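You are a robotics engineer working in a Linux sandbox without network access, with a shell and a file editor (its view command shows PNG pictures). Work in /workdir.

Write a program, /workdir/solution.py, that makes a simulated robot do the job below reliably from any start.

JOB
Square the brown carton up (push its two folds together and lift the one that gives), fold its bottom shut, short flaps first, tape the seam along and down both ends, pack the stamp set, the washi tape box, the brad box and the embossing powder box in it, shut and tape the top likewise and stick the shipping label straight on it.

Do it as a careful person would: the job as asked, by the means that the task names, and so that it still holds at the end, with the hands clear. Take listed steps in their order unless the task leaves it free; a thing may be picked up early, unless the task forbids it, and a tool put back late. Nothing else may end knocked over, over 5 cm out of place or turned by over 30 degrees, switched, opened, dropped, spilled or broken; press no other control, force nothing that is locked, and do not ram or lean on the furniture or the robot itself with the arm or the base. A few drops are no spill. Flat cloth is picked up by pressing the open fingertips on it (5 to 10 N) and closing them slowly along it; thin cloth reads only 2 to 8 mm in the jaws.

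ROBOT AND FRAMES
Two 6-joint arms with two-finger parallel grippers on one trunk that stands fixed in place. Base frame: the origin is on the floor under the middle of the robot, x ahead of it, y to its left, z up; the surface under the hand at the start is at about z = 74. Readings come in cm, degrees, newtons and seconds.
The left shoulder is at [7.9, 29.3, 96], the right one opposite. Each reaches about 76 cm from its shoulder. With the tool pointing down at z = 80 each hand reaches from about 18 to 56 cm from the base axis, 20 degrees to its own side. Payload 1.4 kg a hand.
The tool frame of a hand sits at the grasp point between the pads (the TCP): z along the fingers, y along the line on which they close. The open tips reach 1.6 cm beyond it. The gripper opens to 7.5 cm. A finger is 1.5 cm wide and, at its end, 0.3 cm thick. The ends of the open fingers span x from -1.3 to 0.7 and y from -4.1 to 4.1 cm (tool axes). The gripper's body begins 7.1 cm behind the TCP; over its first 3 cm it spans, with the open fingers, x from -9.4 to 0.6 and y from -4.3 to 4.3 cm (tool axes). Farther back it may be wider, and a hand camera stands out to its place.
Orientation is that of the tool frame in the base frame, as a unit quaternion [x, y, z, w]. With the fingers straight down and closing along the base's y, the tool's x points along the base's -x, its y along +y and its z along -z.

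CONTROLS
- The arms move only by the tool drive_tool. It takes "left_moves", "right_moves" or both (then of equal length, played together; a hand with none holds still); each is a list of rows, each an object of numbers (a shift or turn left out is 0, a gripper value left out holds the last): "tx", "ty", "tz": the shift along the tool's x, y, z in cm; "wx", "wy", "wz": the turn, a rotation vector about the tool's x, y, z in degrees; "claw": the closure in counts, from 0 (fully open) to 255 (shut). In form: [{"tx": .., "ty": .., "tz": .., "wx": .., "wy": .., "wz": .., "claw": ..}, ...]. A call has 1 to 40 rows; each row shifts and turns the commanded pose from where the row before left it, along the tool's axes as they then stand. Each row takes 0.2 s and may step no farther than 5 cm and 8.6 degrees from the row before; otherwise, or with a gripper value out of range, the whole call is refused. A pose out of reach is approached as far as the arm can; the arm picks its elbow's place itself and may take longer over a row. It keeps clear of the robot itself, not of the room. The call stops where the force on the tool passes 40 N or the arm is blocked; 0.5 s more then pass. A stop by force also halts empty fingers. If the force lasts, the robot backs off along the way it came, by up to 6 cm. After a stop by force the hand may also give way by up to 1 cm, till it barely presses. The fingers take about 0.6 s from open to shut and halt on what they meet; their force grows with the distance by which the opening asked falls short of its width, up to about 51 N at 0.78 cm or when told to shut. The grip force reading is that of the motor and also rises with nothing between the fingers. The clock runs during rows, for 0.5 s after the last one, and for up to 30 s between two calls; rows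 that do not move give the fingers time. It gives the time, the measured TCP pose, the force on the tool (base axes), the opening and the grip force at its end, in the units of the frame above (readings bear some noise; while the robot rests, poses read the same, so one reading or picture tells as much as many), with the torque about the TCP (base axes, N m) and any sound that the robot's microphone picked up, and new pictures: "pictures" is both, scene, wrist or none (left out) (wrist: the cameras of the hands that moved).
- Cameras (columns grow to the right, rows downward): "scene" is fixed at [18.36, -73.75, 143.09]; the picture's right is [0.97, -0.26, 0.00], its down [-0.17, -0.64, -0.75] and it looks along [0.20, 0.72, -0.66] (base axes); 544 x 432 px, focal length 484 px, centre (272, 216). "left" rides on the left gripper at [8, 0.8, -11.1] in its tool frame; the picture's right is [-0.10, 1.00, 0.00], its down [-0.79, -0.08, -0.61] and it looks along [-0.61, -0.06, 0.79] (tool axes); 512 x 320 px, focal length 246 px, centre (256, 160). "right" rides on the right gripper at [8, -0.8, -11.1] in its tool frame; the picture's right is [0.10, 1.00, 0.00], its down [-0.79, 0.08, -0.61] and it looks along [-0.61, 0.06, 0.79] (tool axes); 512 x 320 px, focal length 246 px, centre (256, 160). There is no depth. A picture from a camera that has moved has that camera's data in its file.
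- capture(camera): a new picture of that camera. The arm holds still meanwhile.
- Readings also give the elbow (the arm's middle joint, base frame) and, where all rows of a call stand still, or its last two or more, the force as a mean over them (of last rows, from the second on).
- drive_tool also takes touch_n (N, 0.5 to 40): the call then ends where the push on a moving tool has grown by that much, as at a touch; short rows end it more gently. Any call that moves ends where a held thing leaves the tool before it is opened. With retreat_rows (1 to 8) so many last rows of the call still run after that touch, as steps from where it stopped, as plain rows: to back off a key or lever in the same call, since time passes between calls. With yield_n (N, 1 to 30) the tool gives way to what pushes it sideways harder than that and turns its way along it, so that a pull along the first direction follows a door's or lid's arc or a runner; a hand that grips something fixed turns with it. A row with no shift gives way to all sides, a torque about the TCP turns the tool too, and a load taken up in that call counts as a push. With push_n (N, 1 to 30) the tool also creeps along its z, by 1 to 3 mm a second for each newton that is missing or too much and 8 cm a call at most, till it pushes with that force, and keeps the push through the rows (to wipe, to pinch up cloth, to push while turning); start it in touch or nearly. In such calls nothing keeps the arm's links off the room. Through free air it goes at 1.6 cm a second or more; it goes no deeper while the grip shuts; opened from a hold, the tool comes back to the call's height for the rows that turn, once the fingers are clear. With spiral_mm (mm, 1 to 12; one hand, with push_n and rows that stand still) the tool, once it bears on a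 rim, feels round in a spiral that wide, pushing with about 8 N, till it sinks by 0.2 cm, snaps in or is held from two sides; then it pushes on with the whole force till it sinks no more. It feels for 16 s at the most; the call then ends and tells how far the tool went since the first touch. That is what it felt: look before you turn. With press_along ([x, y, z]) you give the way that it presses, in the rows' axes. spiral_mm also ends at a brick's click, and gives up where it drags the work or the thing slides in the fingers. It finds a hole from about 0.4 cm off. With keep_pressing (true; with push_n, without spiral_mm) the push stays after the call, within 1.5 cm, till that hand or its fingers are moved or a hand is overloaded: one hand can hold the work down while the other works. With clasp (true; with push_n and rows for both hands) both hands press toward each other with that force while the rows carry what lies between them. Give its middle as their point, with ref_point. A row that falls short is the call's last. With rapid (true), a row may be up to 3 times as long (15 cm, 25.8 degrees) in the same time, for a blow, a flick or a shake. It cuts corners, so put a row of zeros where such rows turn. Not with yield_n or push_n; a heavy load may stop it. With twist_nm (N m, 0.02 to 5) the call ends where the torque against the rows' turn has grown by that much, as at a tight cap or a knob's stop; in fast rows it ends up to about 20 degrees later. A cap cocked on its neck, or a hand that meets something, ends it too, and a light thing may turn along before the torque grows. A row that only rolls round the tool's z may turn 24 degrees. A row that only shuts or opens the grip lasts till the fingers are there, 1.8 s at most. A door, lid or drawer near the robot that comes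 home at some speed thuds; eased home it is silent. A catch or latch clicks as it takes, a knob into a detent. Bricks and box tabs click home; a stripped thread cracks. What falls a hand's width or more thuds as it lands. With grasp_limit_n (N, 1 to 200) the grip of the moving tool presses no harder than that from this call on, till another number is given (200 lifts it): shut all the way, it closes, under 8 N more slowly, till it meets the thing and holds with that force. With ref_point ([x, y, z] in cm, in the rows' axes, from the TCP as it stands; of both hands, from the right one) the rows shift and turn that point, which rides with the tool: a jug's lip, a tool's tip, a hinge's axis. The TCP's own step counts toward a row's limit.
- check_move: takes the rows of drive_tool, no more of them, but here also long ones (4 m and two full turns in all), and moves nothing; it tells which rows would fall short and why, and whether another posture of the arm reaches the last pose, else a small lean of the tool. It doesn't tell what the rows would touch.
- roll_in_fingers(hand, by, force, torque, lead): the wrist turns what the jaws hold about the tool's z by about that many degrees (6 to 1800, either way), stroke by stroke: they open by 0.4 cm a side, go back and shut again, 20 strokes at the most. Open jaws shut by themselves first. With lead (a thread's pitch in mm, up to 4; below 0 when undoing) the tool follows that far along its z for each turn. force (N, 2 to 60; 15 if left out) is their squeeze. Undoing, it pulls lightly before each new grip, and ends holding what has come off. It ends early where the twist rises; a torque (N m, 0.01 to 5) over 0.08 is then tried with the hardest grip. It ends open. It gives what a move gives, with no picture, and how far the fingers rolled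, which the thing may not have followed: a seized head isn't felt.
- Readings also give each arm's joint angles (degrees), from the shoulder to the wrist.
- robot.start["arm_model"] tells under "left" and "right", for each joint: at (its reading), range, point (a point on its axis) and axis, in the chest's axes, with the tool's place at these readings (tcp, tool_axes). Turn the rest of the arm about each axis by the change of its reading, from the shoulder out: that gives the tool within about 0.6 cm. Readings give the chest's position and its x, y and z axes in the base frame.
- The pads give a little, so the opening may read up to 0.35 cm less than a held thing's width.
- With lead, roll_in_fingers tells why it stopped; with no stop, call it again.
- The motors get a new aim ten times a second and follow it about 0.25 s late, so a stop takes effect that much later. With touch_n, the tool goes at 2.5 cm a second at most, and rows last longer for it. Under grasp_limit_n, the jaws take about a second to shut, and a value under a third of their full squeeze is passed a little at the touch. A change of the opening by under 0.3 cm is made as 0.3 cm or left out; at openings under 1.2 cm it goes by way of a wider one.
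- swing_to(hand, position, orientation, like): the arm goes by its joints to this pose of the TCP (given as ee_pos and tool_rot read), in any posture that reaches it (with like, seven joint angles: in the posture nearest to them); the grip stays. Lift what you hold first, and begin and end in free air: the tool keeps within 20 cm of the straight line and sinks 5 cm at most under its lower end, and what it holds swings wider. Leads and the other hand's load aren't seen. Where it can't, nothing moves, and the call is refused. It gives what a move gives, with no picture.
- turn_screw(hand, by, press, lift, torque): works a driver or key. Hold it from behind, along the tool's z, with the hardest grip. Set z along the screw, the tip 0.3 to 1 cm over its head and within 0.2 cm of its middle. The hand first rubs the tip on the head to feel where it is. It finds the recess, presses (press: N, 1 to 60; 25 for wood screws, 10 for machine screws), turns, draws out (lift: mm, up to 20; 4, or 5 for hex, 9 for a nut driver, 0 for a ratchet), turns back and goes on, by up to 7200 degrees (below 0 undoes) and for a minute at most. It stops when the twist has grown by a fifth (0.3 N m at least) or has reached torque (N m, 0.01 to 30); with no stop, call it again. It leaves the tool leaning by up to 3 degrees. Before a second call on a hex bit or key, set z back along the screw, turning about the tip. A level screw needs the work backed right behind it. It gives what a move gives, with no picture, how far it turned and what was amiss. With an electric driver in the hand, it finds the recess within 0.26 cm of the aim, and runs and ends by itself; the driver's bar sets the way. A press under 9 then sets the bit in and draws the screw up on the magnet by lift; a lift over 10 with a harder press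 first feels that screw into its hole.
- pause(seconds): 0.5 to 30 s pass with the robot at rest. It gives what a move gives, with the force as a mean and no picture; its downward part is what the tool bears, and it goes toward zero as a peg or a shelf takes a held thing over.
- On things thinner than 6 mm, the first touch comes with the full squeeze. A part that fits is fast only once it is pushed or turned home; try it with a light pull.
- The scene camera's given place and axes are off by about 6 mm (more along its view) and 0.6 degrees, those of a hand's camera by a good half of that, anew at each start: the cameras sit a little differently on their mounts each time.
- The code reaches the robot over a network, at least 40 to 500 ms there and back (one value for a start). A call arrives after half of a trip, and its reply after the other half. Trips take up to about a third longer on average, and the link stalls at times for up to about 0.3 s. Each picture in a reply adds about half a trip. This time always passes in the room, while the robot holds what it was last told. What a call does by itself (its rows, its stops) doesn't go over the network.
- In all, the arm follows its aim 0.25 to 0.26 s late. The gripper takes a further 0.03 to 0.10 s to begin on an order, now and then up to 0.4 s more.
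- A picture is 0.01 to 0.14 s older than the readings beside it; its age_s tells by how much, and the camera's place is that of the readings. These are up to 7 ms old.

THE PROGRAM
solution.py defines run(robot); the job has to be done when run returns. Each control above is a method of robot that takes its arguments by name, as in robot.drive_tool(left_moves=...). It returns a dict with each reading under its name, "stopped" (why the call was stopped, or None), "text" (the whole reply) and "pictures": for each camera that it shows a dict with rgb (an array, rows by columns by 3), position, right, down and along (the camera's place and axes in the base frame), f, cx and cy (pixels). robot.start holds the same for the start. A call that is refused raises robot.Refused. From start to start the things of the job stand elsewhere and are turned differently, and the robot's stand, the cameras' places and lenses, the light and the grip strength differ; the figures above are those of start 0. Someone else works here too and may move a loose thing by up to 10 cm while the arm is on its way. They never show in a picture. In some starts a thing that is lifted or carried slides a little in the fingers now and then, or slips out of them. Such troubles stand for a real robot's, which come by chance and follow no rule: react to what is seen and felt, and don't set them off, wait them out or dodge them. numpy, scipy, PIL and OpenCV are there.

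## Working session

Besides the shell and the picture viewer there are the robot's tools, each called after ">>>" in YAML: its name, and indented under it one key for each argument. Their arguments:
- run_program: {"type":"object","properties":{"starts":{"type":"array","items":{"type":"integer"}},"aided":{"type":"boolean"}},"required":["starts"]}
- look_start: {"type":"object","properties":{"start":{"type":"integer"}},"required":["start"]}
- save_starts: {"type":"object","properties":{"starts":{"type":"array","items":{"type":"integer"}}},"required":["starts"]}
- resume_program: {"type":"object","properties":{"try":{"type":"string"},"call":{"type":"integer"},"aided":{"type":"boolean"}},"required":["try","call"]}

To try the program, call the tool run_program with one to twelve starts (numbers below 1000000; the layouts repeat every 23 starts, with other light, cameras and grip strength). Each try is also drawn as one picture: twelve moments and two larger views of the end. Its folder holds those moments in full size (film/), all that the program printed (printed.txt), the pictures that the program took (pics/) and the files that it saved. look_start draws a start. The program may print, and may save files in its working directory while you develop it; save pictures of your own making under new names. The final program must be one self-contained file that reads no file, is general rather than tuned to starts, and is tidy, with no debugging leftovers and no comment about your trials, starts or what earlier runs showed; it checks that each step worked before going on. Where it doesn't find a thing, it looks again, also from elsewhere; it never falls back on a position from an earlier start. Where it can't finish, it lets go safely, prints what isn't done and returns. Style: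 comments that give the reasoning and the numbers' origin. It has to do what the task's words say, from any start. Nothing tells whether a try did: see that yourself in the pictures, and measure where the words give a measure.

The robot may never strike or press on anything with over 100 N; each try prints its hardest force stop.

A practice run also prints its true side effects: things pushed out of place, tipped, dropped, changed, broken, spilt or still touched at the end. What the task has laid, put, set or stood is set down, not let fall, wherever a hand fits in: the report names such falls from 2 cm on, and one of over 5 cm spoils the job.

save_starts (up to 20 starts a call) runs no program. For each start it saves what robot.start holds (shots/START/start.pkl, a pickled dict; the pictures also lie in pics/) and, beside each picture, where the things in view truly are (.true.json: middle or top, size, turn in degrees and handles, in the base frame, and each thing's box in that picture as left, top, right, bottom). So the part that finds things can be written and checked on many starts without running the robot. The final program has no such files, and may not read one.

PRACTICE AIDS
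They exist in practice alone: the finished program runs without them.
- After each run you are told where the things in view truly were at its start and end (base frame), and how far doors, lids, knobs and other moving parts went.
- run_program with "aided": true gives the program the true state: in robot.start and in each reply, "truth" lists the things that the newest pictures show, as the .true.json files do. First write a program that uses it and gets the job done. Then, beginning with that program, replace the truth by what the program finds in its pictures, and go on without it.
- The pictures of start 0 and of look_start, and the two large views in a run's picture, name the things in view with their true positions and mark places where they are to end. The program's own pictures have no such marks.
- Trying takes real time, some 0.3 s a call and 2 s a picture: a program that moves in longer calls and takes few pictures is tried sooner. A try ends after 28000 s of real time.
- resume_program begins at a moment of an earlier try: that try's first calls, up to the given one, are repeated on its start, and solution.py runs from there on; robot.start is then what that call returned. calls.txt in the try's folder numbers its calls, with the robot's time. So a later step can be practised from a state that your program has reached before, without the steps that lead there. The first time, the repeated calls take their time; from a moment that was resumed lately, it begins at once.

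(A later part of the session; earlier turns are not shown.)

>>> run_program:
  starts: [20,21,22,23,26,27,29,31,32,35,36,38]
  aided: true

```text
start 20: the program ran to its end; ended at 1859 s after 945 calls; force stops 0; side effects: none; picture: runs/121_start20/film.png
truly, at the start (base frame, cm): brown carton middle [48.1, -7.0, 74.2], turned -91.0 degrees; stamp set middle [43.1, 9.8, 75.5], turned 146.0 degrees; brown carton inside top [43.9, -7.0, 81.3], turned -91.0 degrees; washi tape box middle [37.9, 18.6, 75.9], turned 2.0 degrees; brad box middle [54.9, 9.0, 75.2], turned -58.0 degrees; embossing powder box middle [54.2, 20.4, 75.7], turned -162.0 degrees; shipping label middle [63.6, 16.5, 81.5], turned -90.0 degrees; brown carton front bottom flap middle [39.8, -6.9, 74.2], turned to 0.0 degrees (shut 90.0, open 0.0); brown carton left bottom flap middle [40.2, -3.9, 74.8], turned to 0.0 degrees (shut 90.0, open 0.0); brown carton back bottom flap middle [39.6, -20.9, 75.1], turned to 0.0 degrees (shut 90.0, open 0.0); brown carton right bottom flap middle [40.0, -23.9, 74.4], turned to -0.0 degrees (shut 90.0, open 0.0); brown carton left wall middle [48.2, -4.0, 74.8], turned to 2.0 degrees (shut 90.0, open 0.0); brown carton back wall middle [48.0, -21.0, 75.1], turned to 178.0 degrees (shut 90.0, open 0.0); brown carton right wall middle [48.0, -24.0, 74.4], turned to 2.0 degrees (shut 90.0, open 0.0); label feeder middle [66.2, 16.5, 77.7], turned -90.0 degrees; brown carton left top flap middle [56.2, -4.1, 74.8], turned to 0.0 degrees (shut 90.0, open 0.0)
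truly, at the end (base frame, cm): brown carton middle [50.1, -19.6, 79.0], turned -50.0 degrees; shipping label middle [44.2, -25.2, 84.0], turned -141.0 degrees; brown carton back wall middle [38.7, -28.3, 79.0], turned to 88.0 degrees (shut 90.0, open 0.0); brown carton back top flap middle [41.4, -26.1, 83.8], turned to 90.3 degrees (shut 90.0, open 0.0); folded purple t-shirt middle [43.6, -72.1, 77.0], turned -89.0 degrees; folded purple t-shirt middle [44.2, -71.4, 75.0], turned -91.0 degrees; brown carton right top flap middle [48.7, -29.0, 83.4], turned to 90.0 degrees (shut 90.0, open 0.0); brown carton left top flap middle [40.1, -18.9, 83.3], turned to 92.0 degrees (shut 90.0, open 0.0)
truly, parts that move: brown carton front bottom flap turns from 90 (shut) to 0 (open) degrees: 0 at the start, -1.5 to 90.6 on the way, 90 at the end; brown carton left bottom flap turns from 90 (shut) to 0 (open) degrees: 0 at the start, 0 to 157.9 on the way, 89.7 at the end; brown carton back bottom flap turns from 90 (shut) to 0 (open) degrees: 0 at the start, -2.7 to 90.6 on the way, 90 at the end; brown carton right bottom flap turns from 90 (shut) to 0 (open) degrees: -0 at the start, -0 to 163.3 on the way, 89.7 at the end; brown carton left wall turns from 90 (shut) to 0 (open) degrees: 2 at the start, 2 to 135 on the way, 92 at the end; brown carton back wall turns from 90 (shut) to 0 (open) degrees: 178 at the start, 45 to 178 on the way, 88 at the end; brown carton right wall turns from 90 (shut) to 0 (open) degrees: 2 at the start, 2 to 135 on the way, 92 at the end; brown carton left top flap turns from 90 (shut) to 0 (open) degrees: 0 at the start, -52 to 151.9 on the way, 92 at the end
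recover in shut1 # 186
recover in shut1 # 220
recover in washi # 547

start 21: the program ran to its end; ended at 1708 s after 914 calls; force stops 0; side effects: tape gun is still touched; picture: runs/121_start21/film.png
truly, at the start (base frame, cm): brown carton middle [40.6, -6.4, 74.2], turned -80.0 degrees; stamp set middle [37.6, 12.7, 75.5], turned 8.0 degrees; brown carton inside top [36.5, -7.1, 81.3], turned -80.0 degrees; washi tape box middle [36.7, 21.0, 75.9], turned 9.0 degrees; brad box middle [50.7, 10.2, 75.2], turned 174.0 degrees; embossing powder box middle [53.7, 18.5, 75.7], turned -105.0 degrees; shipping label middle [69.9, 17.0, 81.5], turned -82.0 degrees; brown carton front bottom flap middle [32.4, -7.8, 74.2], turned to 0.0 degrees (shut 90.0, open 0.0); brown carton left bottom flap middle [32.2, -4.8, 74.8], turned to 0.0 degrees (shut 90.0, open 0.0); brown carton back bottom flap middle [34.8, -21.6, 75.1], turned to 0.0 degrees (shut 90.0, open 0.0); brown carton right bottom flap middle [35.7, -24.5, 74.4], turned to -0.0 degrees (shut 90.0, open 0.0); brown carton left wall middle [40.1, -3.4, 74.8], turned to 2.0 degrees (shut 90.0, open 0.0); brown carton back wall middle [43.0, -20.2, 75.1], turned to 178.0 degrees (shut 90.0, open 0.0); brown carton right wall middle [43.5, -23.2, 74.4], turned to 2.0 degrees (shut 90.0, open 0.0); brown carton left top flap middle [48.0, -2.0, 74.8], turned to 0.0 degrees (shut 90.0, open 0.0); brown carton front top flap middle [48.9, -4.9, 74.2], turned to 0.0 degrees (shut 90.0, open 0.0)
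truly, at the end (base frame, cm): brown carton middle [48.6, -17.3, 79.0], turned -57.0 degrees; shipping label middle [69.9, 17.0, 81.5], turned -82.0 degrees; red tape gun middle [56.8, -44.7, 96.6], turned 117.0 degrees; brown carton left top flap middle [39.1, -15.7, 83.2], turned to 93.1 degrees (shut 90.0, open 0.0); brown carton front top flap middle [45.6, -19.2, 83.8], turned to 90.3 degrees (shut 90.0, open 0.0); brown carton back top flap middle [39.7, -23.5, 83.8], turned to 90.3 degrees (shut 90.0, open 0.0); brown carton left wall middle [37.1, -12.8, 79.0], turned to 88.4 degrees (shut 90.0, open 0.0); brown carton right top flap middle [46.2, -26.9, 83.4], turned to 90.0 degrees (shut 90.0, open 0.0); brown carton back wall middle [36.7, -25.4, 79.0], turned to 91.6 degrees (shut 90.0, open 0.0); brown carton right wall middle [48.2, -29.9, 79.0], turned to 88.4 degrees (shut 90.0, open 0.0); folded purple t-shirt middle [44.2, -71.3, 75.0], turned -91.0 degrees; carton leaflet middle [80.6, -13.6, 87.3], turned -90.0 degrees
truly, parts that move: brown carton front bottom flap turns from 90 (shut) to 0 (open) degrees: 0 at the start, -2.8 to 90.6 on the way, 90 at the end; brown carton left bottom flap turns from 90 (shut) to 0 (open) degrees: 0 at the start, 0 to 157.6 on the way, 89.7 at the end; brown carton back bottom flap turns from 90 (shut) to 0 (open) degrees: 0 at the start, -4.4 to 90.7 on the way, 90 at the end; brown carton right bottom flap turns from 90 (shut) to 0 (open) degrees: -0 at the start, -0 to 163.3 on the way, 89.7 at the end; brown carton left wall turns from 90 (shut) to 0 (open) degrees: 2 at the start, 2 to 135 on the way, 88.4 at the end; brown carton back wall turns from 90 (shut) to 0 (open) degrees: 178 at the start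, 45 to 178 on the way, 91.6 at the end; brown carton right wall turns from 90 (shut) to 0 (open) degrees: 2 at the start, 2 to 135 on the way, 88.4 at the end; brown carton left top flap turns from 90 (shut) to 0 (open) degrees: 0 at the start, -57.5 to 153.3 on the way, 93.1 at the end
recover in shut2 # 745
recover in taped2 # 874
FAILED 15 ad, beside = ways
    ^^^^^^^^^^^^^
TypeError: cannot unpack non-iterable NoneType object

start 22: the program ran to its end; ended at 2301 s after 1185 calls; force stops 0; side effects: order washi broken; order box front top is still touched; tape gun is still touched; picture: runs/121_start22/film.png
truly, at the start (base frame, cm): stamp set middle [40.0, 11.8, 75.5], turned 0.0 degrees; brown carton inside top [43.3, -5.8, 81.3], turned -90.0 degrees; washi tape box middle [35.9, 20.0, 75.9], turned -108.0 degrees; brad box middle [67.2, 3.9, 75.2], turned 111.0 degrees; embossing powder box middle [55.2, 14.2, 75.7], turned -73.0 degrees; shipping label middle [66.0, 16.2, 81.5], turned -90.0 degrees; brown carton back bottom flap middle [39.1, -19.7, 75.1], turned to 0.0 degrees (shut 90.0, open 0.0); brown carton front bottom flap middle [39.1, -5.8, 74.2], turned to 0.0 degrees (shut 90.0, open 0.0); brown carton left bottom flap middle [39.5, -2.7, 74.8], turned to 0.0 degrees (shut 90.0, open 0.0); brown carton right bottom flap middle [39.5, -22.8, 74.4], turned to -0.0 degrees (shut 90.0, open 0.0); brown carton back wall middle [47.5, -19.7, 75.1], turned to 178.0 degrees (shut 90.0, open 0.0); brown carton left wall middle [47.5, -2.7, 74.8], turned to 2.0 degrees (shut 90.0, open 0.0); brown carton right wall middle [47.5, -22.8, 74.4], turned to 2.0 degrees (shut 90.0, open 0.0); brown carton back top flap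 middle [55.9, -19.7, 75.1], turned to 0.0 degrees (shut 90.0, open 0.0); brown carton front top flap middle [55.9, -5.8, 74.2], turned to 0.0 degrees (shut 90.0, open 0.0); brown carton left top flap middle [55.5, -2.7, 74.8], turned to 0.0 degrees (shut 90.0, open 0.0)
truly, at the end (base frame, cm): brown carton middle [50.3, -16.6, 79.0], turned -49.0 degrees; brown carton left top flap middle [40.3, -16.3, 83.1], turned to 94.9 degrees (shut 90.0, open 0.0); brown carton front top flap middle [47.6, -18.9, 83.8], turned to 90.4 degrees (shut 90.0, open 0.0); red tape gun middle [49.4, -28.6, 97.9], turned 119.0 degrees; brown carton left wall middle [38.0, -13.6, 79.0], turned to 91.2 degrees (shut 90.0, open 0.0); brown carton back top flap middle [42.0, -23.5, 83.8], turned to 90.5 degrees (shut 90.0, open 0.0); brown carton right top flap middle [49.2, -26.1, 83.3], turned to 92.2 degrees (shut 90.0, open 0.0); brown carton back wall middle [39.3, -25.9, 79.0], turned to 88.8 degrees (shut 90.0, open 0.0); brown carton right wall middle [51.5, -28.9, 79.0], turned to 91.2 degrees (shut 90.0, open 0.0); carton leaflet middle [81.9, -12.7, 87.3], turned -90.0 degrees
truly, parts that move: brown carton back bottom flap turns from 90 (shut) to 0 (open) degrees: 0 at the start, -2.3 to 90.6 on the way, 90 at the end; brown carton front bottom flap turns from 90 (shut) to 0 (open) degrees: 0 at the start, -2.9 to 90.8 on the way, 90 at the end; brown carton left bottom flap turns from 90 (shut) to 0 (open) degrees: 0 at the start, 0 to 157.4 on the way, 89.7 at the end; brown carton right bottom flap turns from 90 (shut) to 0 (open) degrees: -0 at the start, -0 to 163.8 on the way, 89.7 at the end; brown carton back wall turns from 90 (shut) to 0 (open) degrees: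 178 at the start, 45 to 178 on the way, 88.8 at the end; brown carton left wall turns from 90 (shut) to 0 (open) degrees: 2 at the start, 2 to 135 on the way, 91.2 at the end; brown carton right wall turns from 90 (shut) to 0 (open) degrees: 2 at the start, 2 to 135 on the way, 91.2 at the end; brown carton back top flap turns from 90 (shut) to 0 (open) degrees: 0 at the start, 0 to 90.6 on the way, 90.5 at the end
recover in taped2 # 847
recover in taped2 # 905
recover in taped2 # 990
recover in taped2 # 1062
recover in taped2 # 1122
FAILED 15 e arm was blocked (hand on something outside); the commanded pose is now the measured one

start 23: the program ran to its end; ended at 2144 s after 958 calls; force stops 0; side effects: none; picture: runs/121_start23/film.png
truly, at the start (base frame, cm): brown carton middle [32.0, -8.2, 74.2], turned -81.0 degrees; stamp set middle [30.0, 6.8, 75.5], turned 0.0 degrees; brown carton inside top [27.8, -8.9, 81.3], turned -81.0 degrees; washi tape box middle [29.7, 13.8, 75.9], turned -170.0 degrees; brad box middle [50.7, 0.7, 75.2], turned -5.0 degrees; embossing powder box middle [44.0, 10.8, 75.7], turned 153.0 degrees; shipping label middle [56.9, 12.6, 81.5], turned -93.0 degrees; brown carton left wall middle [31.5, -5.3, 74.8], turned to 2.0 degrees (shut 90.0, open 0.0); brown carton front bottom flap middle [23.7, -9.6, 74.2], turned to 0.0 degrees (shut 90.0, open 0.0); brown carton back wall middle [34.3, -22.0, 75.1], turned to 178.0 degrees (shut 90.0, open 0.0); brown carton left bottom flap middle [23.6, -6.6, 74.8], turned to 0.0 degrees (shut 90.0, open 0.0); brown carton back bottom flap middle [26.0, -23.4, 75.1], turned to 0.0 degrees (shut 90.0, open 0.0); brown carton front top flap middle [40.3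, -6.9, 74.2], turned to 0.0 degrees (shut 90.0, open 0.0); brown carton left top flap middle [39.4, -4.0, 74.8], turned to 0.0 degrees (shut 90.0, open 0.0); brown carton right wall middle [34.8, -25.0, 74.4], turned to 2.0 degrees (shut 90.0, open 0.0); brown carton back top flap middle [42.6, -20.7, 75.1], turned to 0.0 degrees (shut 90.0, open 0.0)
truly, at the end (base frame, cm): shipping label middle [41.7, -22.3, 84.0], turned -146.0 degrees; label feeder middle [59.5, 12.5, 77.7], turned -93.0 degrees
truly, parts that move: brown carton left wall turns from 90 (shut) to 0 (open) degrees: 2 at the start, 2 to 135 on the way, 88.9 at the end; brown carton front bottom flap turns from 90 (shut) to 0 (open) degrees: 0 at the start, -1.7 to 90.7 on the way, 90 at the end; brown carton back wall turns from 90 (shut) to 0 (open) degrees: 178 at the start, 45 to 178 on the way, 91.1 at the end; brown carton left bottom flap turns from 90 (shut) to 0 (open) degrees: 0 at the start, 0 to 158.2 on the way, 89.7 at the end; brown carton back bottom flap turns from 90 (shut) to 0 (open) degrees: 0 at the start, -3.5 to 90.8 on the way, 90 at the end; brown carton front top flap turns from 90 (shut) to 0 (open) degrees: 0 at the start, -2.8 to 90.6 on the way, 90.5 at the end; brown carton left top flap turns from 90 (shut) to 0 (open) degrees: 0 at the start, -54.3 to 158.1 on the way, 95.9 at the end; brown carton right wall turns from 90 (shut) to 0 (open) degrees: 2 at the start, 2 to 135 on the way, 88.9 at the end
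recover in stamp # 477

start 26: the program ran to its end; ended at 962 s after 384 calls; force stops 0; side effects: none; picture: runs/121_start26/film.png
truly, at the start (base frame, cm): brown carton middle [29.2, -9.0, 74.2], turned -62.0 degrees; stamp set middle [21.7, 10.6, 75.5], turned 174.0 degrees; brown carton inside top [25.5, -10.9, 81.3], turned -62.0 degrees; washi tape box middle [38.9, 10.9, 75.9], turned -1.0 degrees; brad box middle [45.0, -2.9, 75.2], turned 77.0 degrees; embossing powder box middle [22.3, 19.9, 75.7], turned 160.0 degrees; shipping label middle [51.9, 16.1, 81.5], turned -87.0 degrees; brown carton back wall middle [35.7, -21.4, 75.1], turned to 178.0 degrees (shut 90.0, open 0.0); brown carton left wall middle [27.8, -6.3, 74.8], turned to 2.0 degrees (shut 90.0, open 0.0); brown carton front bottom flap middle [21.8, -12.9, 74.2], turned to 0.0 degrees (shut 90.0, open 0.0); brown carton left bottom flap middle [20.7, -10.0, 74.8], turned to 0.0 degrees (shut 90.0, open 0.0); brown carton back bottom flap middle [28.3, -25.3, 75.1], turned to 0.0 degrees (shut 90.0, open 0.0); brown carton front top flap middle [36.7, -5.1, 74.2], turned to 0.0 degrees (shut 90.0, open 0.0); brown carton left top flap middle [34.9, -2.6, 74.8], turned to 0.0 degrees (shut 90.0, open 0.0); brown carton back top flap middle [43.1, -17.5, 75.1], turned to 0.0 degrees (shut 90.0, open 0.0); brown carton right wall middle [37.1, -24.0, 74.4], turned to 2.0 degrees (shut 90.0, open 0.0)
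truly, at the end (base frame, cm): brown carton middle [41.1, -30.4, 85.9], turned -42.0 degrees; stamp set middle [21.7, 10.6, 75.5], turned 174.0 degrees; brown carton inside top [45.9, -25.1, 90.1], turned -42.0 degrees; washi tape box middle [38.9, 11.0, 75.9], turned -1.0 degrees; brad box middle [50.8, 4.5, 75.2], turned 94.0 degrees; embossing powder box middle [22.3, 19.9, 75.7], turned 160.0 degrees; shipping label middle [51.9, 16.1, 81.5], turned -87.0 degrees; brown carton front bottom flap middle [43.5, -27.8, 90.7], turned to 90.8 degrees (shut 90.0, open 0.0); brown carton left bottom flap middle [41.0, -20.7, 89.9], turned to 96.7 degrees (shut 90.0, open 0.0); brown carton left wall middle [38.4, -18.3, 85.9], turned to 89.8 degrees (shut 90.0, open 0.0); brown carton back bottom flap middle [48.4, -22.4, 90.7], turned to 90.7 degrees (shut 90.0, open 0.0); brown carton right bottom flap middle [50.9, -29.6, 89.9], turned to 97.0 degrees (shut 90.0, open 0.0); brown carton back wall middle [50.8, -19.8, 85.9], turned to 90.2 degrees (shut 90.0, open 0.0); brown carton right wall middle [53.5, -31.9, 85.9], turned to 89.8 degrees (shut 90.0, open 0.0); brown carton left top flap middle [38.4, -18.3, 77.9], turned to 0.0 degrees (shut 90.0, open 0.0); brown carton front top flap middle [41.1, -30.4, 77.5], turned to -0.2 degrees (shut 90.0, open 0.0)
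truly, parts that move: brown carton back wall turns from 90 (shut) to 0 (open) degrees: 178 at the start, 45 to 178 on the way, 90.2 at the end; brown carton left wall turns from 90 (shut) to 0 (open) degrees: 2 at the start, 2 to 135 on the way, 89.8 at the end; brown carton front bottom flap turns from 90 (shut) to 0 (open) degrees: 0 at the start, -3.2 to 90.8 on the way, 90.8 at the end; brown carton left bottom flap turns from 90 (shut) to 0 (open) degrees: 0 at the start, 0 to 157.3 on the way, 96.7 at the end; brown carton back bottom flap turns from 90 (shut) to 0 (open) degrees: 0 at the start, -5.8 to 90.8 on the way, 90.7 at the end; brown carton front top flap turns from 90 (shut) to 0 (open) degrees: 0 at the start, -1.7 to 1.5 on the way, -0.2 at the end; brown carton left top flap turns from 90 (shut) to 0 (open) degrees: 0 at the start, 0 to 0 on the way, 0 at the end; brown carton back top flap turns from 90 (shut) to 0 (open) degrees: 0 at the start, 0 to 2.9 on the way, 1 at the end
recover in taped1 # 309
recover in taped1 # 322
recover in taped1 # 345
recover in taped1 # 369
recover in taped1 # 374
FAILED 5 he hands have room")
<run_path>.NoRoom: no place for the carton where the hands have room

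start 27: the program ran to its end; ended at 1999 s after 1009 calls; force stops 0; side effects: none; picture: runs/121_start27/film.png
truly, at the start (base frame, cm): brown carton middle [47.5, -17.9, 74.2], turned -93.0 degrees; stamp set middle [49.8, 0.1, 75.5], turned 96.0 degrees; brown carton inside top [43.3, -17.7, 81.3], turned -93.0 degrees; washi tape box middle [46.1, 9.4, 75.9], turned -21.0 degrees; brad box middle [59.7, -3.0, 75.2], turned -45.0 degrees; embossing powder box middle [56.8, 10.4, 75.7], turned 0.0 degrees; shipping label middle [71.3, 7.1, 81.5], turned -84.0 degrees; brown carton back bottom flap middle [38.5, -31.5, 75.1], turned to 0.0 degrees (shut 90.0, open 0.0); brown carton front bottom flap middle [39.2, -17.5, 74.2], turned to 0.0 degrees (shut 90.0, open 0.0); brown carton left bottom flap middle [39.7, -14.5, 74.8], turned to 0.0 degrees (shut 90.0, open 0.0); brown carton right bottom flap middle [38.7, -34.5, 74.4], turned to -0.0 degrees (shut 90.0, open 0.0); brown carton back wall middle [46.9, -31.9, 75.1], turned to 178.0 degrees (shut 90.0, open 0.0); brown carton left wall middle [47.7, -14.9, 74.8], turned to 2.0 degrees (shut 90.0, open 0.0); brown carton right wall middle [46.7, -34.9, 74.4], turned to 2.0 degrees (shut 90.0, open 0.0); brown carton back top flap middle [55.2, -32.3, 75.1], turned to 0.0 degrees (shut 90.0, open 0.0); brown carton front top flap middle [55.9, -18.3, 74.2], turned to 0.0 degrees (shut 90.0, open 0.0)
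truly, at the end (base frame, cm): brown carton middle [52.0, -10.9, 79.0], turned -68.0 degrees; shipping label middle [45.4, -14.7, 84.0], turned -159.0 degrees
truly, parts that move: brown carton back bottom flap turns from 90 (shut) to 0 (open) degrees: 0 at the start, -2.6 to 90.7 on the way, 90 at the end; brown carton front bottom flap turns from 90 (shut) to 0 (open) degrees: 0 at the start, -2.8 to 90.7 on the way, 90 at the end; brown carton left bottom flap turns from 90 (shut) to 0 (open) degrees: 0 at the start, 0 to 157.1 on the way, 89.7 at the end; brown carton right bottom flap turns from 90 (shut) to 0 (open) degrees: -0 at the start, -0 to 162.8 on the way, 89.7 at the end; brown carton back wall turns from 90 (shut) to 0 (open) degrees: 178 at the start, 45 to 178 on the way, 91.4 at the end; brown carton left wall turns from 90 (shut) to 0 (open) degrees: 2 at the start, 2 to 135 on the way, 88.6 at the end; brown carton right wall turns from 90 (shut) to 0 (open) degrees: 2 at the start, 2 to 135 on the way, 88.6 at the end; brown carton back top flap turns from 90 (shut) to 0 (open) degrees: 0 at the start, 0 to 90.4 on the way, 90.2 at the end
recover in taped1 # 294
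recover in spread # 486
recover in labelled # 956

start 29: the program ran to its end; ended at 1231 s after 532 calls; force stops 0; side effects: none; picture: runs/121_start29/film.png
truly, at the start (base frame, cm): brown carton middle [32.3, -4.4, 74.2], turned -80.0 degrees; stamp set middle [53.8, 0.6, 75.5], turned 176.0 degrees; brown carton inside top [28.2, -5.1, 81.3], turned -80.0 degrees; washi tape box middle [29.9, 23.7, 75.9], turned 105.0 degrees; brad box middle [44.7, 15.9, 75.2], turned -120.0 degrees; embossing powder box middle [30.8, 14.1, 75.7], turned 142.0 degrees; shipping label middle [57.8, 22.3, 81.5], turned -94.0 degrees; brown carton back wall middle [34.7, -18.2, 75.1], turned to 178.0 degrees (shut 90.0, open 0.0); brown carton left wall middle [31.8, -1.4, 74.8], turned to 2.0 degrees (shut 90.0, open 0.0); brown carton front bottom flap middle [24.1, -5.8, 74.2], turned to 0.0 degrees (shut 90.0, open 0.0); brown carton left bottom flap middle [23.9, -2.8, 74.8], turned to 0.0 degrees (shut 90.0, open 0.0); brown carton back bottom flap middle [26.4, -19.6, 75.1], turned to 0.0 degrees (shut 90.0, open 0.0); brown carton front top flap middle [40.6, -3.0, 74.2], turned to 0.0 degrees (shut 90.0, open 0.0); brown carton left top flap middle [39.7, -0.1, 74.8], turned to 0.0 degrees (shut 90.0, open 0.0); brown carton right wall middle [35.2, -21.2, 74.4], turned to 2.0 degrees (shut 90.0, open 0.0); brown carton back top flap middle [43.0, -16.8, 75.1], turned to 0.0 degrees (shut 90.0, open 0.0)
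truly, at the end (base frame, cm): brown carton middle [46.4, -19.1, 79.0], turned -77.0 degrees; stamp set middle [53.7, -1.5, 75.5], turned 150.0 degrees; washi tape box middle [29.9, 23.7, 75.9], turned 105.0 degrees; brad box middle [44.7, 15.9, 75.2], turned -120.0 degrees; embossing powder box middle [30.5, 15.4, 75.7], turned 143.0 degrees; shipping label middle [57.8, 22.3, 81.5], turned -94.0 degrees; label feeder middle [60.4, 22.1, 77.7], turned -94.0 degrees
truly, parts that move: brown carton back wall turns from 90 (shut) to 0 (open) degrees: 178 at the start, 45 to 178 on the way, 92.6 at the end; brown carton left wall turns from 90 (shut) to 0 (open) degrees: 2 at the start, 2 to 135 on the way, 87.4 at the end; brown carton front bottom flap turns from 90 (shut) to 0 (open) degrees: 0 at the start, 0 to 90.5 on the way, 90.3 at the end; brown carton left bottom flap turns from 90 (shut) to 0 (open) degrees: 0 at the start, 0 to 157.8 on the way, 93.1 at the end; brown carton back bottom flap turns from 90 (shut) to 0 (open) degrees: 0 at the start, 0 to 90.5 on the way, 90.1 at the end; brown carton front top flap turns from 90 (shut) to 0 (open) degrees: 0 at the start, -2.2 to 2 on the way, -0.4 at the end; brown carton left top flap turns from 90 (shut) to 0 (open) degrees: 0 at the start, -54.2 to 3.1 on the way, -25.1 at the end; brown carton right wall turns from 90 (shut) to 0 (open) degrees: 2 at the start, 2 to 135 on the way, 87.4 at the end
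recover in seen # 21
FAILED 9 dom._generator.Generator.choice
ValueError: a cannot be empty unless no samples are taken

start 31: the program ran to its end; ended at 778 s after 378 calls; force stops 0; side effects: tape gun is still touched; picture: runs/121_start31/film.png
truly, at the start (base frame, cm): brown carton middle [45.9, -22.0, 74.2], turned -80.0 degrees; stamp set middle [48.3, -5.5, 75.5], turned 163.0 degrees; brown carton inside top [41.8, -22.7, 81.3], turned -80.0 degrees; washi tape box middle [40.6, 3.5, 75.9], turned -35.0 degrees; brad box middle [57.2, -4.2, 75.2], turned 96.0 degrees; embossing powder box middle [52.8, 5.7, 75.7], turned -22.0 degrees; shipping label middle [65.8, 2.5, 81.5], turned -93.0 degrees; brown carton front bottom flap middle [37.7, -23.4, 74.2], turned to 0.0 degrees (shut 90.0, open 0.0); brown carton back bottom flap middle [40.0, -37.2, 75.1], turned to 0.0 degrees (shut 90.0, open 0.0); brown carton left bottom flap middle [37.5, -20.4, 74.8], turned to 0.0 degrees (shut 90.0, open 0.0); brown carton left wall middle [45.4, -19.1, 74.8], turned to 2.0 degrees (shut 90.0, open 0.0); brown carton back wall middle [48.3, -35.8, 75.1], turned to 178.0 degrees (shut 90.0, open 0.0); brown carton left top flap middle [53.3, -17.7, 74.8], turned to 0.0 degrees (shut 90.0, open 0.0); brown carton front top flap middle [54.2, -20.6, 74.2], turned to 0.0 degrees (shut 90.0, open 0.0); brown carton back top flap middle [56.5, -34.4, 75.1], turned to 0.0 degrees (shut 90.0, open 0.0); red tape gun middle [52.4, -56.9, 76.9], turned 10.0 degrees
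truly, at the end (base frame, cm): brown carton middle [37.8, -25.8, 85.9], turned -56.0 degrees; stamp set middle [48.3, -5.4, 75.5], turned 163.0 degrees; washi tape box middle [40.6, 3.5, 75.9], turned -35.0 degrees; brad box middle [57.2, -4.2, 75.2], turned 96.0 degrees; embossing powder box middle [52.8, 5.7, 75.7], turned -22.0 degrees; shipping label middle [65.8, 2.5, 81.5], turned -93.0 degrees; red tape gun middle [51.5, -62.0, 86.3], turned 22.0 degrees; brown carton left bottom flap middle [40.1, -16.3, 90.0], turned to 95.4 degrees (shut 90.0, open 0.0); brown carton left wall middle [38.1, -13.3, 85.9], turned to 90.2 degrees (shut 90.0, open 0.0); folded purple t-shirt middle [43.5, -86.9, 77.0], turned -89.0 degrees; folded purple t-shirt middle [44.1, -86.4, 75.0], turned -91.0 degrees; brown carton front bottom flap middle [40.1, -24.3, 92.9], turned to 52.1 degrees (shut 90.0, open 0.0); brown carton back bottom flap middle [47.3, -19.3, 92.9], turned to 52.7 degrees (shut 90.0, open 0.0); brown carton left top flap middle [38.1, -13.3, 77.9], turned to 0.0 degrees (shut 90.0, open 0.0); brown carton back wall middle [49.7, -17.8, 85.9], turned to 89.8 degrees (shut 90.0, open 0.0); brown carton right bottom flap middle [47.4, -27.3, 90.0], turned to 95.5 degrees (shut 90.0, open 0.0)
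truly, parts that move: brown carton front bottom flap turns from 90 (shut) to 0 (open) degrees: 0 at the start, -7.2 to 89.5 on the way, 52.1 at the end; brown carton back bottom flap turns from 90 (shut) to 0 (open) degrees: 0 at the start, -5.7 to 90.5 on the way, 52.7 at the end; brown carton left bottom flap turns from 90 (shut) to 0 (open) degrees: 0 at the start, 0 to 157.2 on the way, 95.4 at the end; brown carton left wall turns from 90 (shut) to 0 (open) degrees: 2 at the start, 2 to 135 on the way, 90.2 at the end; brown carton back wall turns from 90 (shut) to 0 (open) degrees: 178 at the start, 45 to 178 on the way, 89.8 at the end; brown carton left top flap turns from 90 (shut) to 0 (open) degrees: 0 at the start, 0 to 0 on the way, 0 at the end; brown carton front top flap turns from 90 (shut) to 0 (open) degrees: 0 at the start, -0.3 to 2.5 on the way, 1.3 at the end; brown carton back top flap turns from 90 (shut) to 0 (open) degrees: 0 at the start, -0.9 to 1.3 on the way, -0.1 at the end
recover in shut1 # 219
recover in taped1 # 360
recover in taped1 # 363
recover in taped1 # 366
recover in taped1 # 369
recover in taped1 # 372
FAILED 5 ed in row 3 (right hand): the arm was blocked; the commanded pose is now the measured one

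start 32: the program ran to its end; ended at 2015 s after 1064 calls; force stops 0; side effects: none; picture: runs/121_start32/film.png
truly, at the start (base frame, cm): brown carton middle [52.9, -17.0, 74.2], turned -89.0 degrees; stamp set middle [37.0, -3.0, 75.5], turned 129.0 degrees; brown carton inside top [48.7, -17.1, 81.3], turned -89.0 degrees; washi tape box middle [41.7, 8.1, 75.9], turned 13.0 degrees; brad box middle [51.3, 1.0, 75.2], turned -9.0 degrees; embossing powder box middle [53.3, 9.1, 75.7], turned -30.0 degrees; shipping label middle [66.5, 7.7, 81.5], turned -89.0 degrees; brown carton front bottom flap middle [44.6, -17.2, 74.2], turned to 0.0 degrees (shut 90.0, open 0.0); brown carton left bottom flap middle [44.9, -14.2, 74.8], turned to 0.0 degrees (shut 90.0, open 0.0); brown carton back bottom flap middle [44.9, -31.2, 75.1], turned to 0.0 degrees (shut 90.0, open 0.0); brown carton right bottom flap middle [45.4, -34.2, 74.4], turned to -0.0 degrees (shut 90.0, open 0.0); brown carton left wall middle [52.9, -14.0, 74.8], turned to 2.0 degrees (shut 90.0, open 0.0); brown carton back wall middle [53.3, -31.0, 75.1], turned to 178.0 degrees (shut 90.0, open 0.0); brown carton right wall middle [53.4, -34.0, 74.4], turned to 2.0 degrees (shut 90.0, open 0.0); brown carton left top flap middle [60.8, -13.8, 74.8], turned to 0.0 degrees (shut 90.0, open 0.0); brown carton front top flap middle [61.3, -16.8, 74.2], turned to 0.0 degrees (shut 90.0, open 0.0)
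truly, at the end (base frame, cm): brown carton middle [48.6, -18.0, 79.0], turned -59.0 degrees; shipping label middle [42.5, -22.9, 84.0], turned -148.0 degrees
truly, parts that move: brown carton front bottom flap turns from 90 (shut) to 0 (open) degrees: 0 at the start, -2.8 to 90.5 on the way, 90.3 at the end; brown carton left bottom flap turns from 90 (shut) to 0 (open) degrees: 0 at the start, 0 to 157.8 on the way, 89.7 at the end; brown carton back bottom flap turns from 90 (shut) to 0 (open) degrees: 0 at the start, -4.1 to 90.6 on the way, 90 at the end; brown carton right bottom flap turns from 90 (shut) to 0 (open) degrees: -0 at the start, -0 to 162.1 on the way, 89.7 at the end; brown carton left wall turns from 90 (shut) to 0 (open) degrees: 2 at the start, 2 to 135 on the way, 87.8 at the end; brown carton back wall turns from 90 (shut) to 0 (open) degrees: 178 at the start, 45 to 178 on the way, 92.2 at the end; brown carton right wall turns from 90 (shut) to 0 (open) degrees: 2 at the start, 2 to 135 on the way, 87.8 at the end; brown carton left top flap turns from 90 (shut) to 0 (open) degrees: 0 at the start, -53.2 to 158.6 on the way, 96.2 at the end
recover in taped1 # 354
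recover in washi # 584
recover in embos # 718

start 35: the program ran to its end; ended at 1737 s after 840 calls; force stops 0; side effects: none; picture: runs/121_start35/film.png
truly, at the start (base frame, cm): stamp set middle [26.4, 1.6, 75.5], turned 79.0 degrees; brown carton inside top [37.5, -16.2, 81.3], turned -100.0 degrees; washi tape box middle [36.7, 8.0, 75.9], turned -7.0 degrees; brad box middle [33.9, -0.9, 75.2], turned 102.0 degrees; embossing powder box middle [45.9, 2.7, 75.7], turned -2.0 degrees; shipping label middle [56.2, 6.6, 81.5], turned -93.0 degrees; brown carton front bottom flap middle [33.4, -15.4, 74.2], turned to 0.0 degrees (shut 90.0, open 0.0); brown carton left bottom flap middle [34.4, -12.5, 74.8], turned to 0.0 degrees (shut 90.0, open 0.0); brown carton back bottom flap middle [30.9, -29.2, 75.1], turned to 0.0 degrees (shut 90.0, open 0.0); brown carton left wall middle [42.2, -14.0, 74.8], turned to 2.0 degrees (shut 90.0, open 0.0); brown carton back wall middle [39.1, -30.7, 75.1], turned to 178.0 degrees (shut 90.0, open 0.0); brown carton right bottom flap middle [30.7, -32.2, 74.4], turned to -0.0 degrees (shut 90.0, open 0.0); brown carton right wall middle [38.6, -33.7, 74.4], turned to 2.0 degrees (shut 90.0, open 0.0); brown carton left top flap middle [50.1, -15.4, 74.8], turned to 0.0 degrees (shut 90.0, open 0.0); brown carton front top flap middle [49.9, -18.5, 74.2], turned to 0.0 degrees (shut 90.0, open 0.0); brown carton back top flap middle [47.4, -32.2, 75.1], turned to 0.0 degrees (shut 90.0, open 0.0)
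truly, at the end (base frame, cm): brown carton middle [49.4, -18.4, 79.0], turned -58.0 degrees; shipping label middle [43.6, -22.2, 84.0], turned -148.0 degrees; red tape gun middle [42.2, -52.2, 76.9], turned 8.0 degrees; brown carton back wall middle [37.5, -26.4, 79.0], turned to 92.8 degrees (shut 90.0, open 0.0); folded purple t-shirt middle [33.5, -81.9, 77.0], turned -89.0 degrees; brown carton back top flap middle [40.6, -24.6, 83.8], turned to 90.2 degrees (shut 90.0, open 0.0); folded purple t-shirt middle [34.1, -81.4, 75.0], turned -91.0 degrees; brown carton right top flap middle [46.8, -28.1, 83.4], turned to 90.0 degrees (shut 90.0, open 0.0); brown carton right wall middle [48.8, -31.1, 79.0], turned to 87.2 degrees (shut 90.0, open 0.0)
truly, parts that move: brown carton front bottom flap turns from 90 (shut) to 0 (open) degrees: 0 at the start, -4.9 to 90.5 on the way, 90 at the end; brown carton left bottom flap turns from 90 (shut) to 0 (open) degrees: 0 at the start, 0 to 157.4 on the way, 89.7 at the end; brown carton back bottom flap turns from 90 (shut) to 0 (open) degrees: 0 at the start, -5.6 to 90.5 on the way, 90 at the end; brown carton left wall turns from 90 (shut) to 0 (open) degrees: 2 at the start, 2 to 135 on the way, 87.2 at the end; brown carton back wall turns from 90 (shut) to 0 (open) degrees: 178 at the start, 45 to 178 on the way, 92.8 at the end; brown carton right bottom flap turns from 90 (shut) to 0 (open) degrees: -0 at the start, -0 to 160.8 on the way, 89.7 at the end; brown carton right wall turns from 90 (shut) to 0 (open) degrees: 2 at the start, 2 to 135 on the way, 87.2 at the end; brown carton left top flap turns from 90 (shut) to 0 (open) degrees: 0 at the start, -57 to 154.2 on the way, 93.7 at the end
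recover in shut1 # 208

start 36: the program ran to its end; ended at 1822 s after 908 calls; force stops 0; side effects: none; picture: runs/121_start36/film.png
truly, at the start (base frame, cm): brown carton middle [36.8, -6.3, 74.2], turned -91.0 degrees; stamp set middle [31.6, 10.8, 75.5], turned -42.0 degrees; brown carton inside top [32.6, -6.2, 81.3], turned -91.0 degrees; washi tape box middle [28.4, 20.3, 75.9], turned 1.0 degrees; brad box middle [46.5, 8.0, 75.2], turned 86.0 degrees; embossing powder box middle [46.3, 18.0, 75.7], turned 12.0 degrees; shipping label middle [56.2, 17.2, 81.5], turned -87.0 degrees; brown carton front bottom flap middle [28.4, -6.1, 74.2], turned to 0.0 degrees (shut 90.0, open 0.0); brown carton left bottom flap middle [28.9, -3.1, 74.8], turned to 0.0 degrees (shut 90.0, open 0.0); brown carton back bottom flap middle [28.1, -20.1, 75.1], turned to 0.0 degrees (shut 90.0, open 0.0); brown carton left wall middle [36.9, -3.3, 74.8], turned to 2.0 degrees (shut 90.0, open 0.0); brown carton back wall middle [36.5, -20.3, 75.1], turned to 178.0 degrees (shut 90.0, open 0.0); brown carton right bottom flap middle [28.4, -23.1, 74.4], turned to -0.0 degrees (shut 90.0, open 0.0); brown carton right wall middle [36.4, -23.3, 74.4], turned to 2.0 degrees (shut 90.0, open 0.0); brown carton left top flap middle [44.9, -3.5, 74.8], turned to 0.0 degrees (shut 90.0, open 0.0); brown carton front top flap middle [45.2, -6.5, 74.2], turned to 0.0 degrees (shut 90.0, open 0.0)
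truly, at the end (base frame, cm): brown carton middle [50.3, -18.9, 79.0], turned -58.0 degrees; shipping label middle [44.1, -23.6, 84.0], turned -148.0 degrees; folded purple t-shirt middle [33.5, -71.9, 77.0], turned -89.0 degrees; folded purple t-shirt middle [34.1, -71.4, 75.0], turned -91.0 degrees; label feeder middle [58.8, 17.3, 77.7], turned -87.0 degrees; red tape gun middle [42.2, -42.1, 76.9], turned 10.0 degrees; brown carton back wall middle [38.2, -26.6, 79.0], turned to 90.5 degrees (shut 90.0, open 0.0)
truly, parts that move: brown carton front bottom flap turns from 90 (shut) to 0 (open) degrees: 0 at the start, -1.8 to 90.8 on the way, 90 at the end; brown carton left bottom flap turns from 90 (shut) to 0 (open) degrees: 0 at the start, 0 to 157.7 on the way, 89.8 at the end; brown carton back bottom flap turns from 90 (shut) to 0 (open) degrees: 0 at the start, -3.4 to 90.7 on the way, 90 at the end; brown carton left wall turns from 90 (shut) to 0 (open) degrees: 2 at the start, 2 to 135 on the way, 89.5 at the end; brown carton back wall turns from 90 (shut) to 0 (open) degrees: 178 at the start, 45 to 178 on the way, 90.5 at the end; brown carton right bottom flap turns from 90 (shut) to 0 (open) degrees: -0 at the start, -0 to 161 on the way, 89.7 at the end; brown carton right wall turns from 90 (shut) to 0 (open) degrees: 2 at the start, 2 to 135 on the way, 89.5 at the end; brown carton left top flap turns from 90 (shut) to 0 (open) degrees: 0 at the start, -52.5 to 155.1 on the way, 94.1 at the end

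start 38: the program ran to its end; ended at 923 s after 389 calls; force stops 0; side effects: none; picture: runs/121_start38/film.png
truly, at the start (base frame, cm): brown carton middle [47.5, -0.7, 74.2], turned -90.0 degrees; stamp set middle [43.6, 15.5, 75.5], turned 111.0 degrees; brown carton inside top [43.3, -0.7, 81.3], turned -90.0 degrees; washi tape box middle [35.9, 25.4, 75.9], turned 179.0 degrees; brad box middle [66.9, 7.2, 75.2], turned 60.0 degrees; embossing powder box middle [46.1, 27.5, 75.7], turned 161.0 degrees; shipping label middle [66.0, 21.3, 81.5], turned -90.0 degrees; brown carton back bottom flap middle [39.1, -14.7, 75.1], turned to 0.0 degrees (shut 90.0, open 0.0); brown carton front bottom flap middle [39.1, -0.7, 74.2], turned to 0.0 degrees (shut 90.0, open 0.0); brown carton left bottom flap middle [39.5, 2.3, 74.8], turned to 0.0 degrees (shut 90.0, open 0.0); brown carton right bottom flap middle [39.5, -17.7, 74.4], turned to -0.0 degrees (shut 90.0, open 0.0); brown carton back wall middle [47.5, -14.7, 75.1], turned to 178.0 degrees (shut 90.0, open 0.0); brown carton left wall middle [47.5, 2.3, 74.8], turned to 2.0 degrees (shut 90.0, open 0.0); brown carton right wall middle [47.5, -17.8, 74.4], turned to 2.0 degrees (shut 90.0, open 0.0); brown carton left top flap middle [55.5, 2.3, 74.8], turned to 0.0 degrees (shut 90.0, open 0.0); brown carton back top flap middle [55.9, -14.7, 75.1], turned to 0.0 degrees (shut 90.0, open 0.0)
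truly, at the end (base frame, cm): brown carton middle [45.3, -25.7, 85.9], turned -38.0 degrees; stamp set middle [52.1, 20.3, 75.5], turned 113.0 degrees; brown carton inside top [49.7, -20.1, 90.1], turned -38.0 degrees; washi tape box middle [35.9, 25.4, 75.9], turned 179.0 degrees; brad box middle [66.9, 7.2, 75.2], turned 60.0 degrees; embossing powder box middle [46.1, 27.5, 75.7], turned 161.0 degrees; shipping label middle [66.0, 21.3, 81.5], turned -90.0 degrees; brown carton front bottom flap middle [47.5, -22.9, 90.7], turned to 90.5 degrees (shut 90.0, open 0.0); brown carton right bottom flap middle [55.3, -24.3, 89.9], turned to 97.5 degrees (shut 90.0, open 0.0); brown carton left bottom flap middle [44.7, -16.3, 90.0], turned to 95.7 degrees (shut 90.0, open 0.0); brown carton back bottom flap middle [52.5, -17.7, 90.7], turned to 90.5 degrees (shut 90.0, open 0.0); brown carton front top flap middle [45.2, -25.7, 77.5], turned to -0.6 degrees (shut 90.0, open 0.0); brown carton right wall middle [58.0, -26.6, 85.9], turned to 87.2 degrees (shut 90.0, open 0.0); brown carton left wall middle [42.0, -14.0, 85.9], turned to 87.2 degrees (shut 90.0, open 0.0); red tape gun middle [53.6, -43.6, 76.9], turned 34.0 degrees; brown carton back wall middle [54.7, -14.9, 85.9], turned to 92.8 degrees (shut 90.0, open 0.0)
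truly, parts that move: brown carton back bottom flap turns from 90 (shut) to 0 (open) degrees: 0 at the start, -4.5 to 90.5 on the way, 90.5 at the end; brown carton front bottom flap turns from 90 (shut) to 0 (open) degrees: 0 at the start, -4.1 to 90.5 on the way, 90.5 at the end; brown carton left bottom flap turns from 90 (shut) to 0 (open) degrees: 0 at the start, 0 to 157.7 on the way, 95.7 at the end; brown carton right bottom flap turns from 90 (shut) to 0 (open) degrees: -0 at the start, -0 to 160.8 on the way, 97.5 at the end; brown carton back wall turns from 90 (shut) to 0 (open) degrees: 178 at the start, 45 to 178 on the way, 92.8 at the end; brown carton left wall turns from 90 (shut) to 0 (open) degrees: 2 at the start, 2 to 135 on the way, 87.2 at the end; brown carton right wall turns from 90 (shut) to 0 (open) degrees: 2 at the start, 2 to 135 on the way, 87.2 at the end; brown carton left top flap turns from 90 (shut) to 0 (open) degrees: 0 at the start, 0 to 1 on the way, 0.8 at the end
recover in taped1 # 322
recover in over # 341
recover in over # 362
recover in over # 367
recover in over # 374
recover in over # 379
FAILED 7 he hands have room")
<run_path>.NoRoom: no place for the carton where the hands have room
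```

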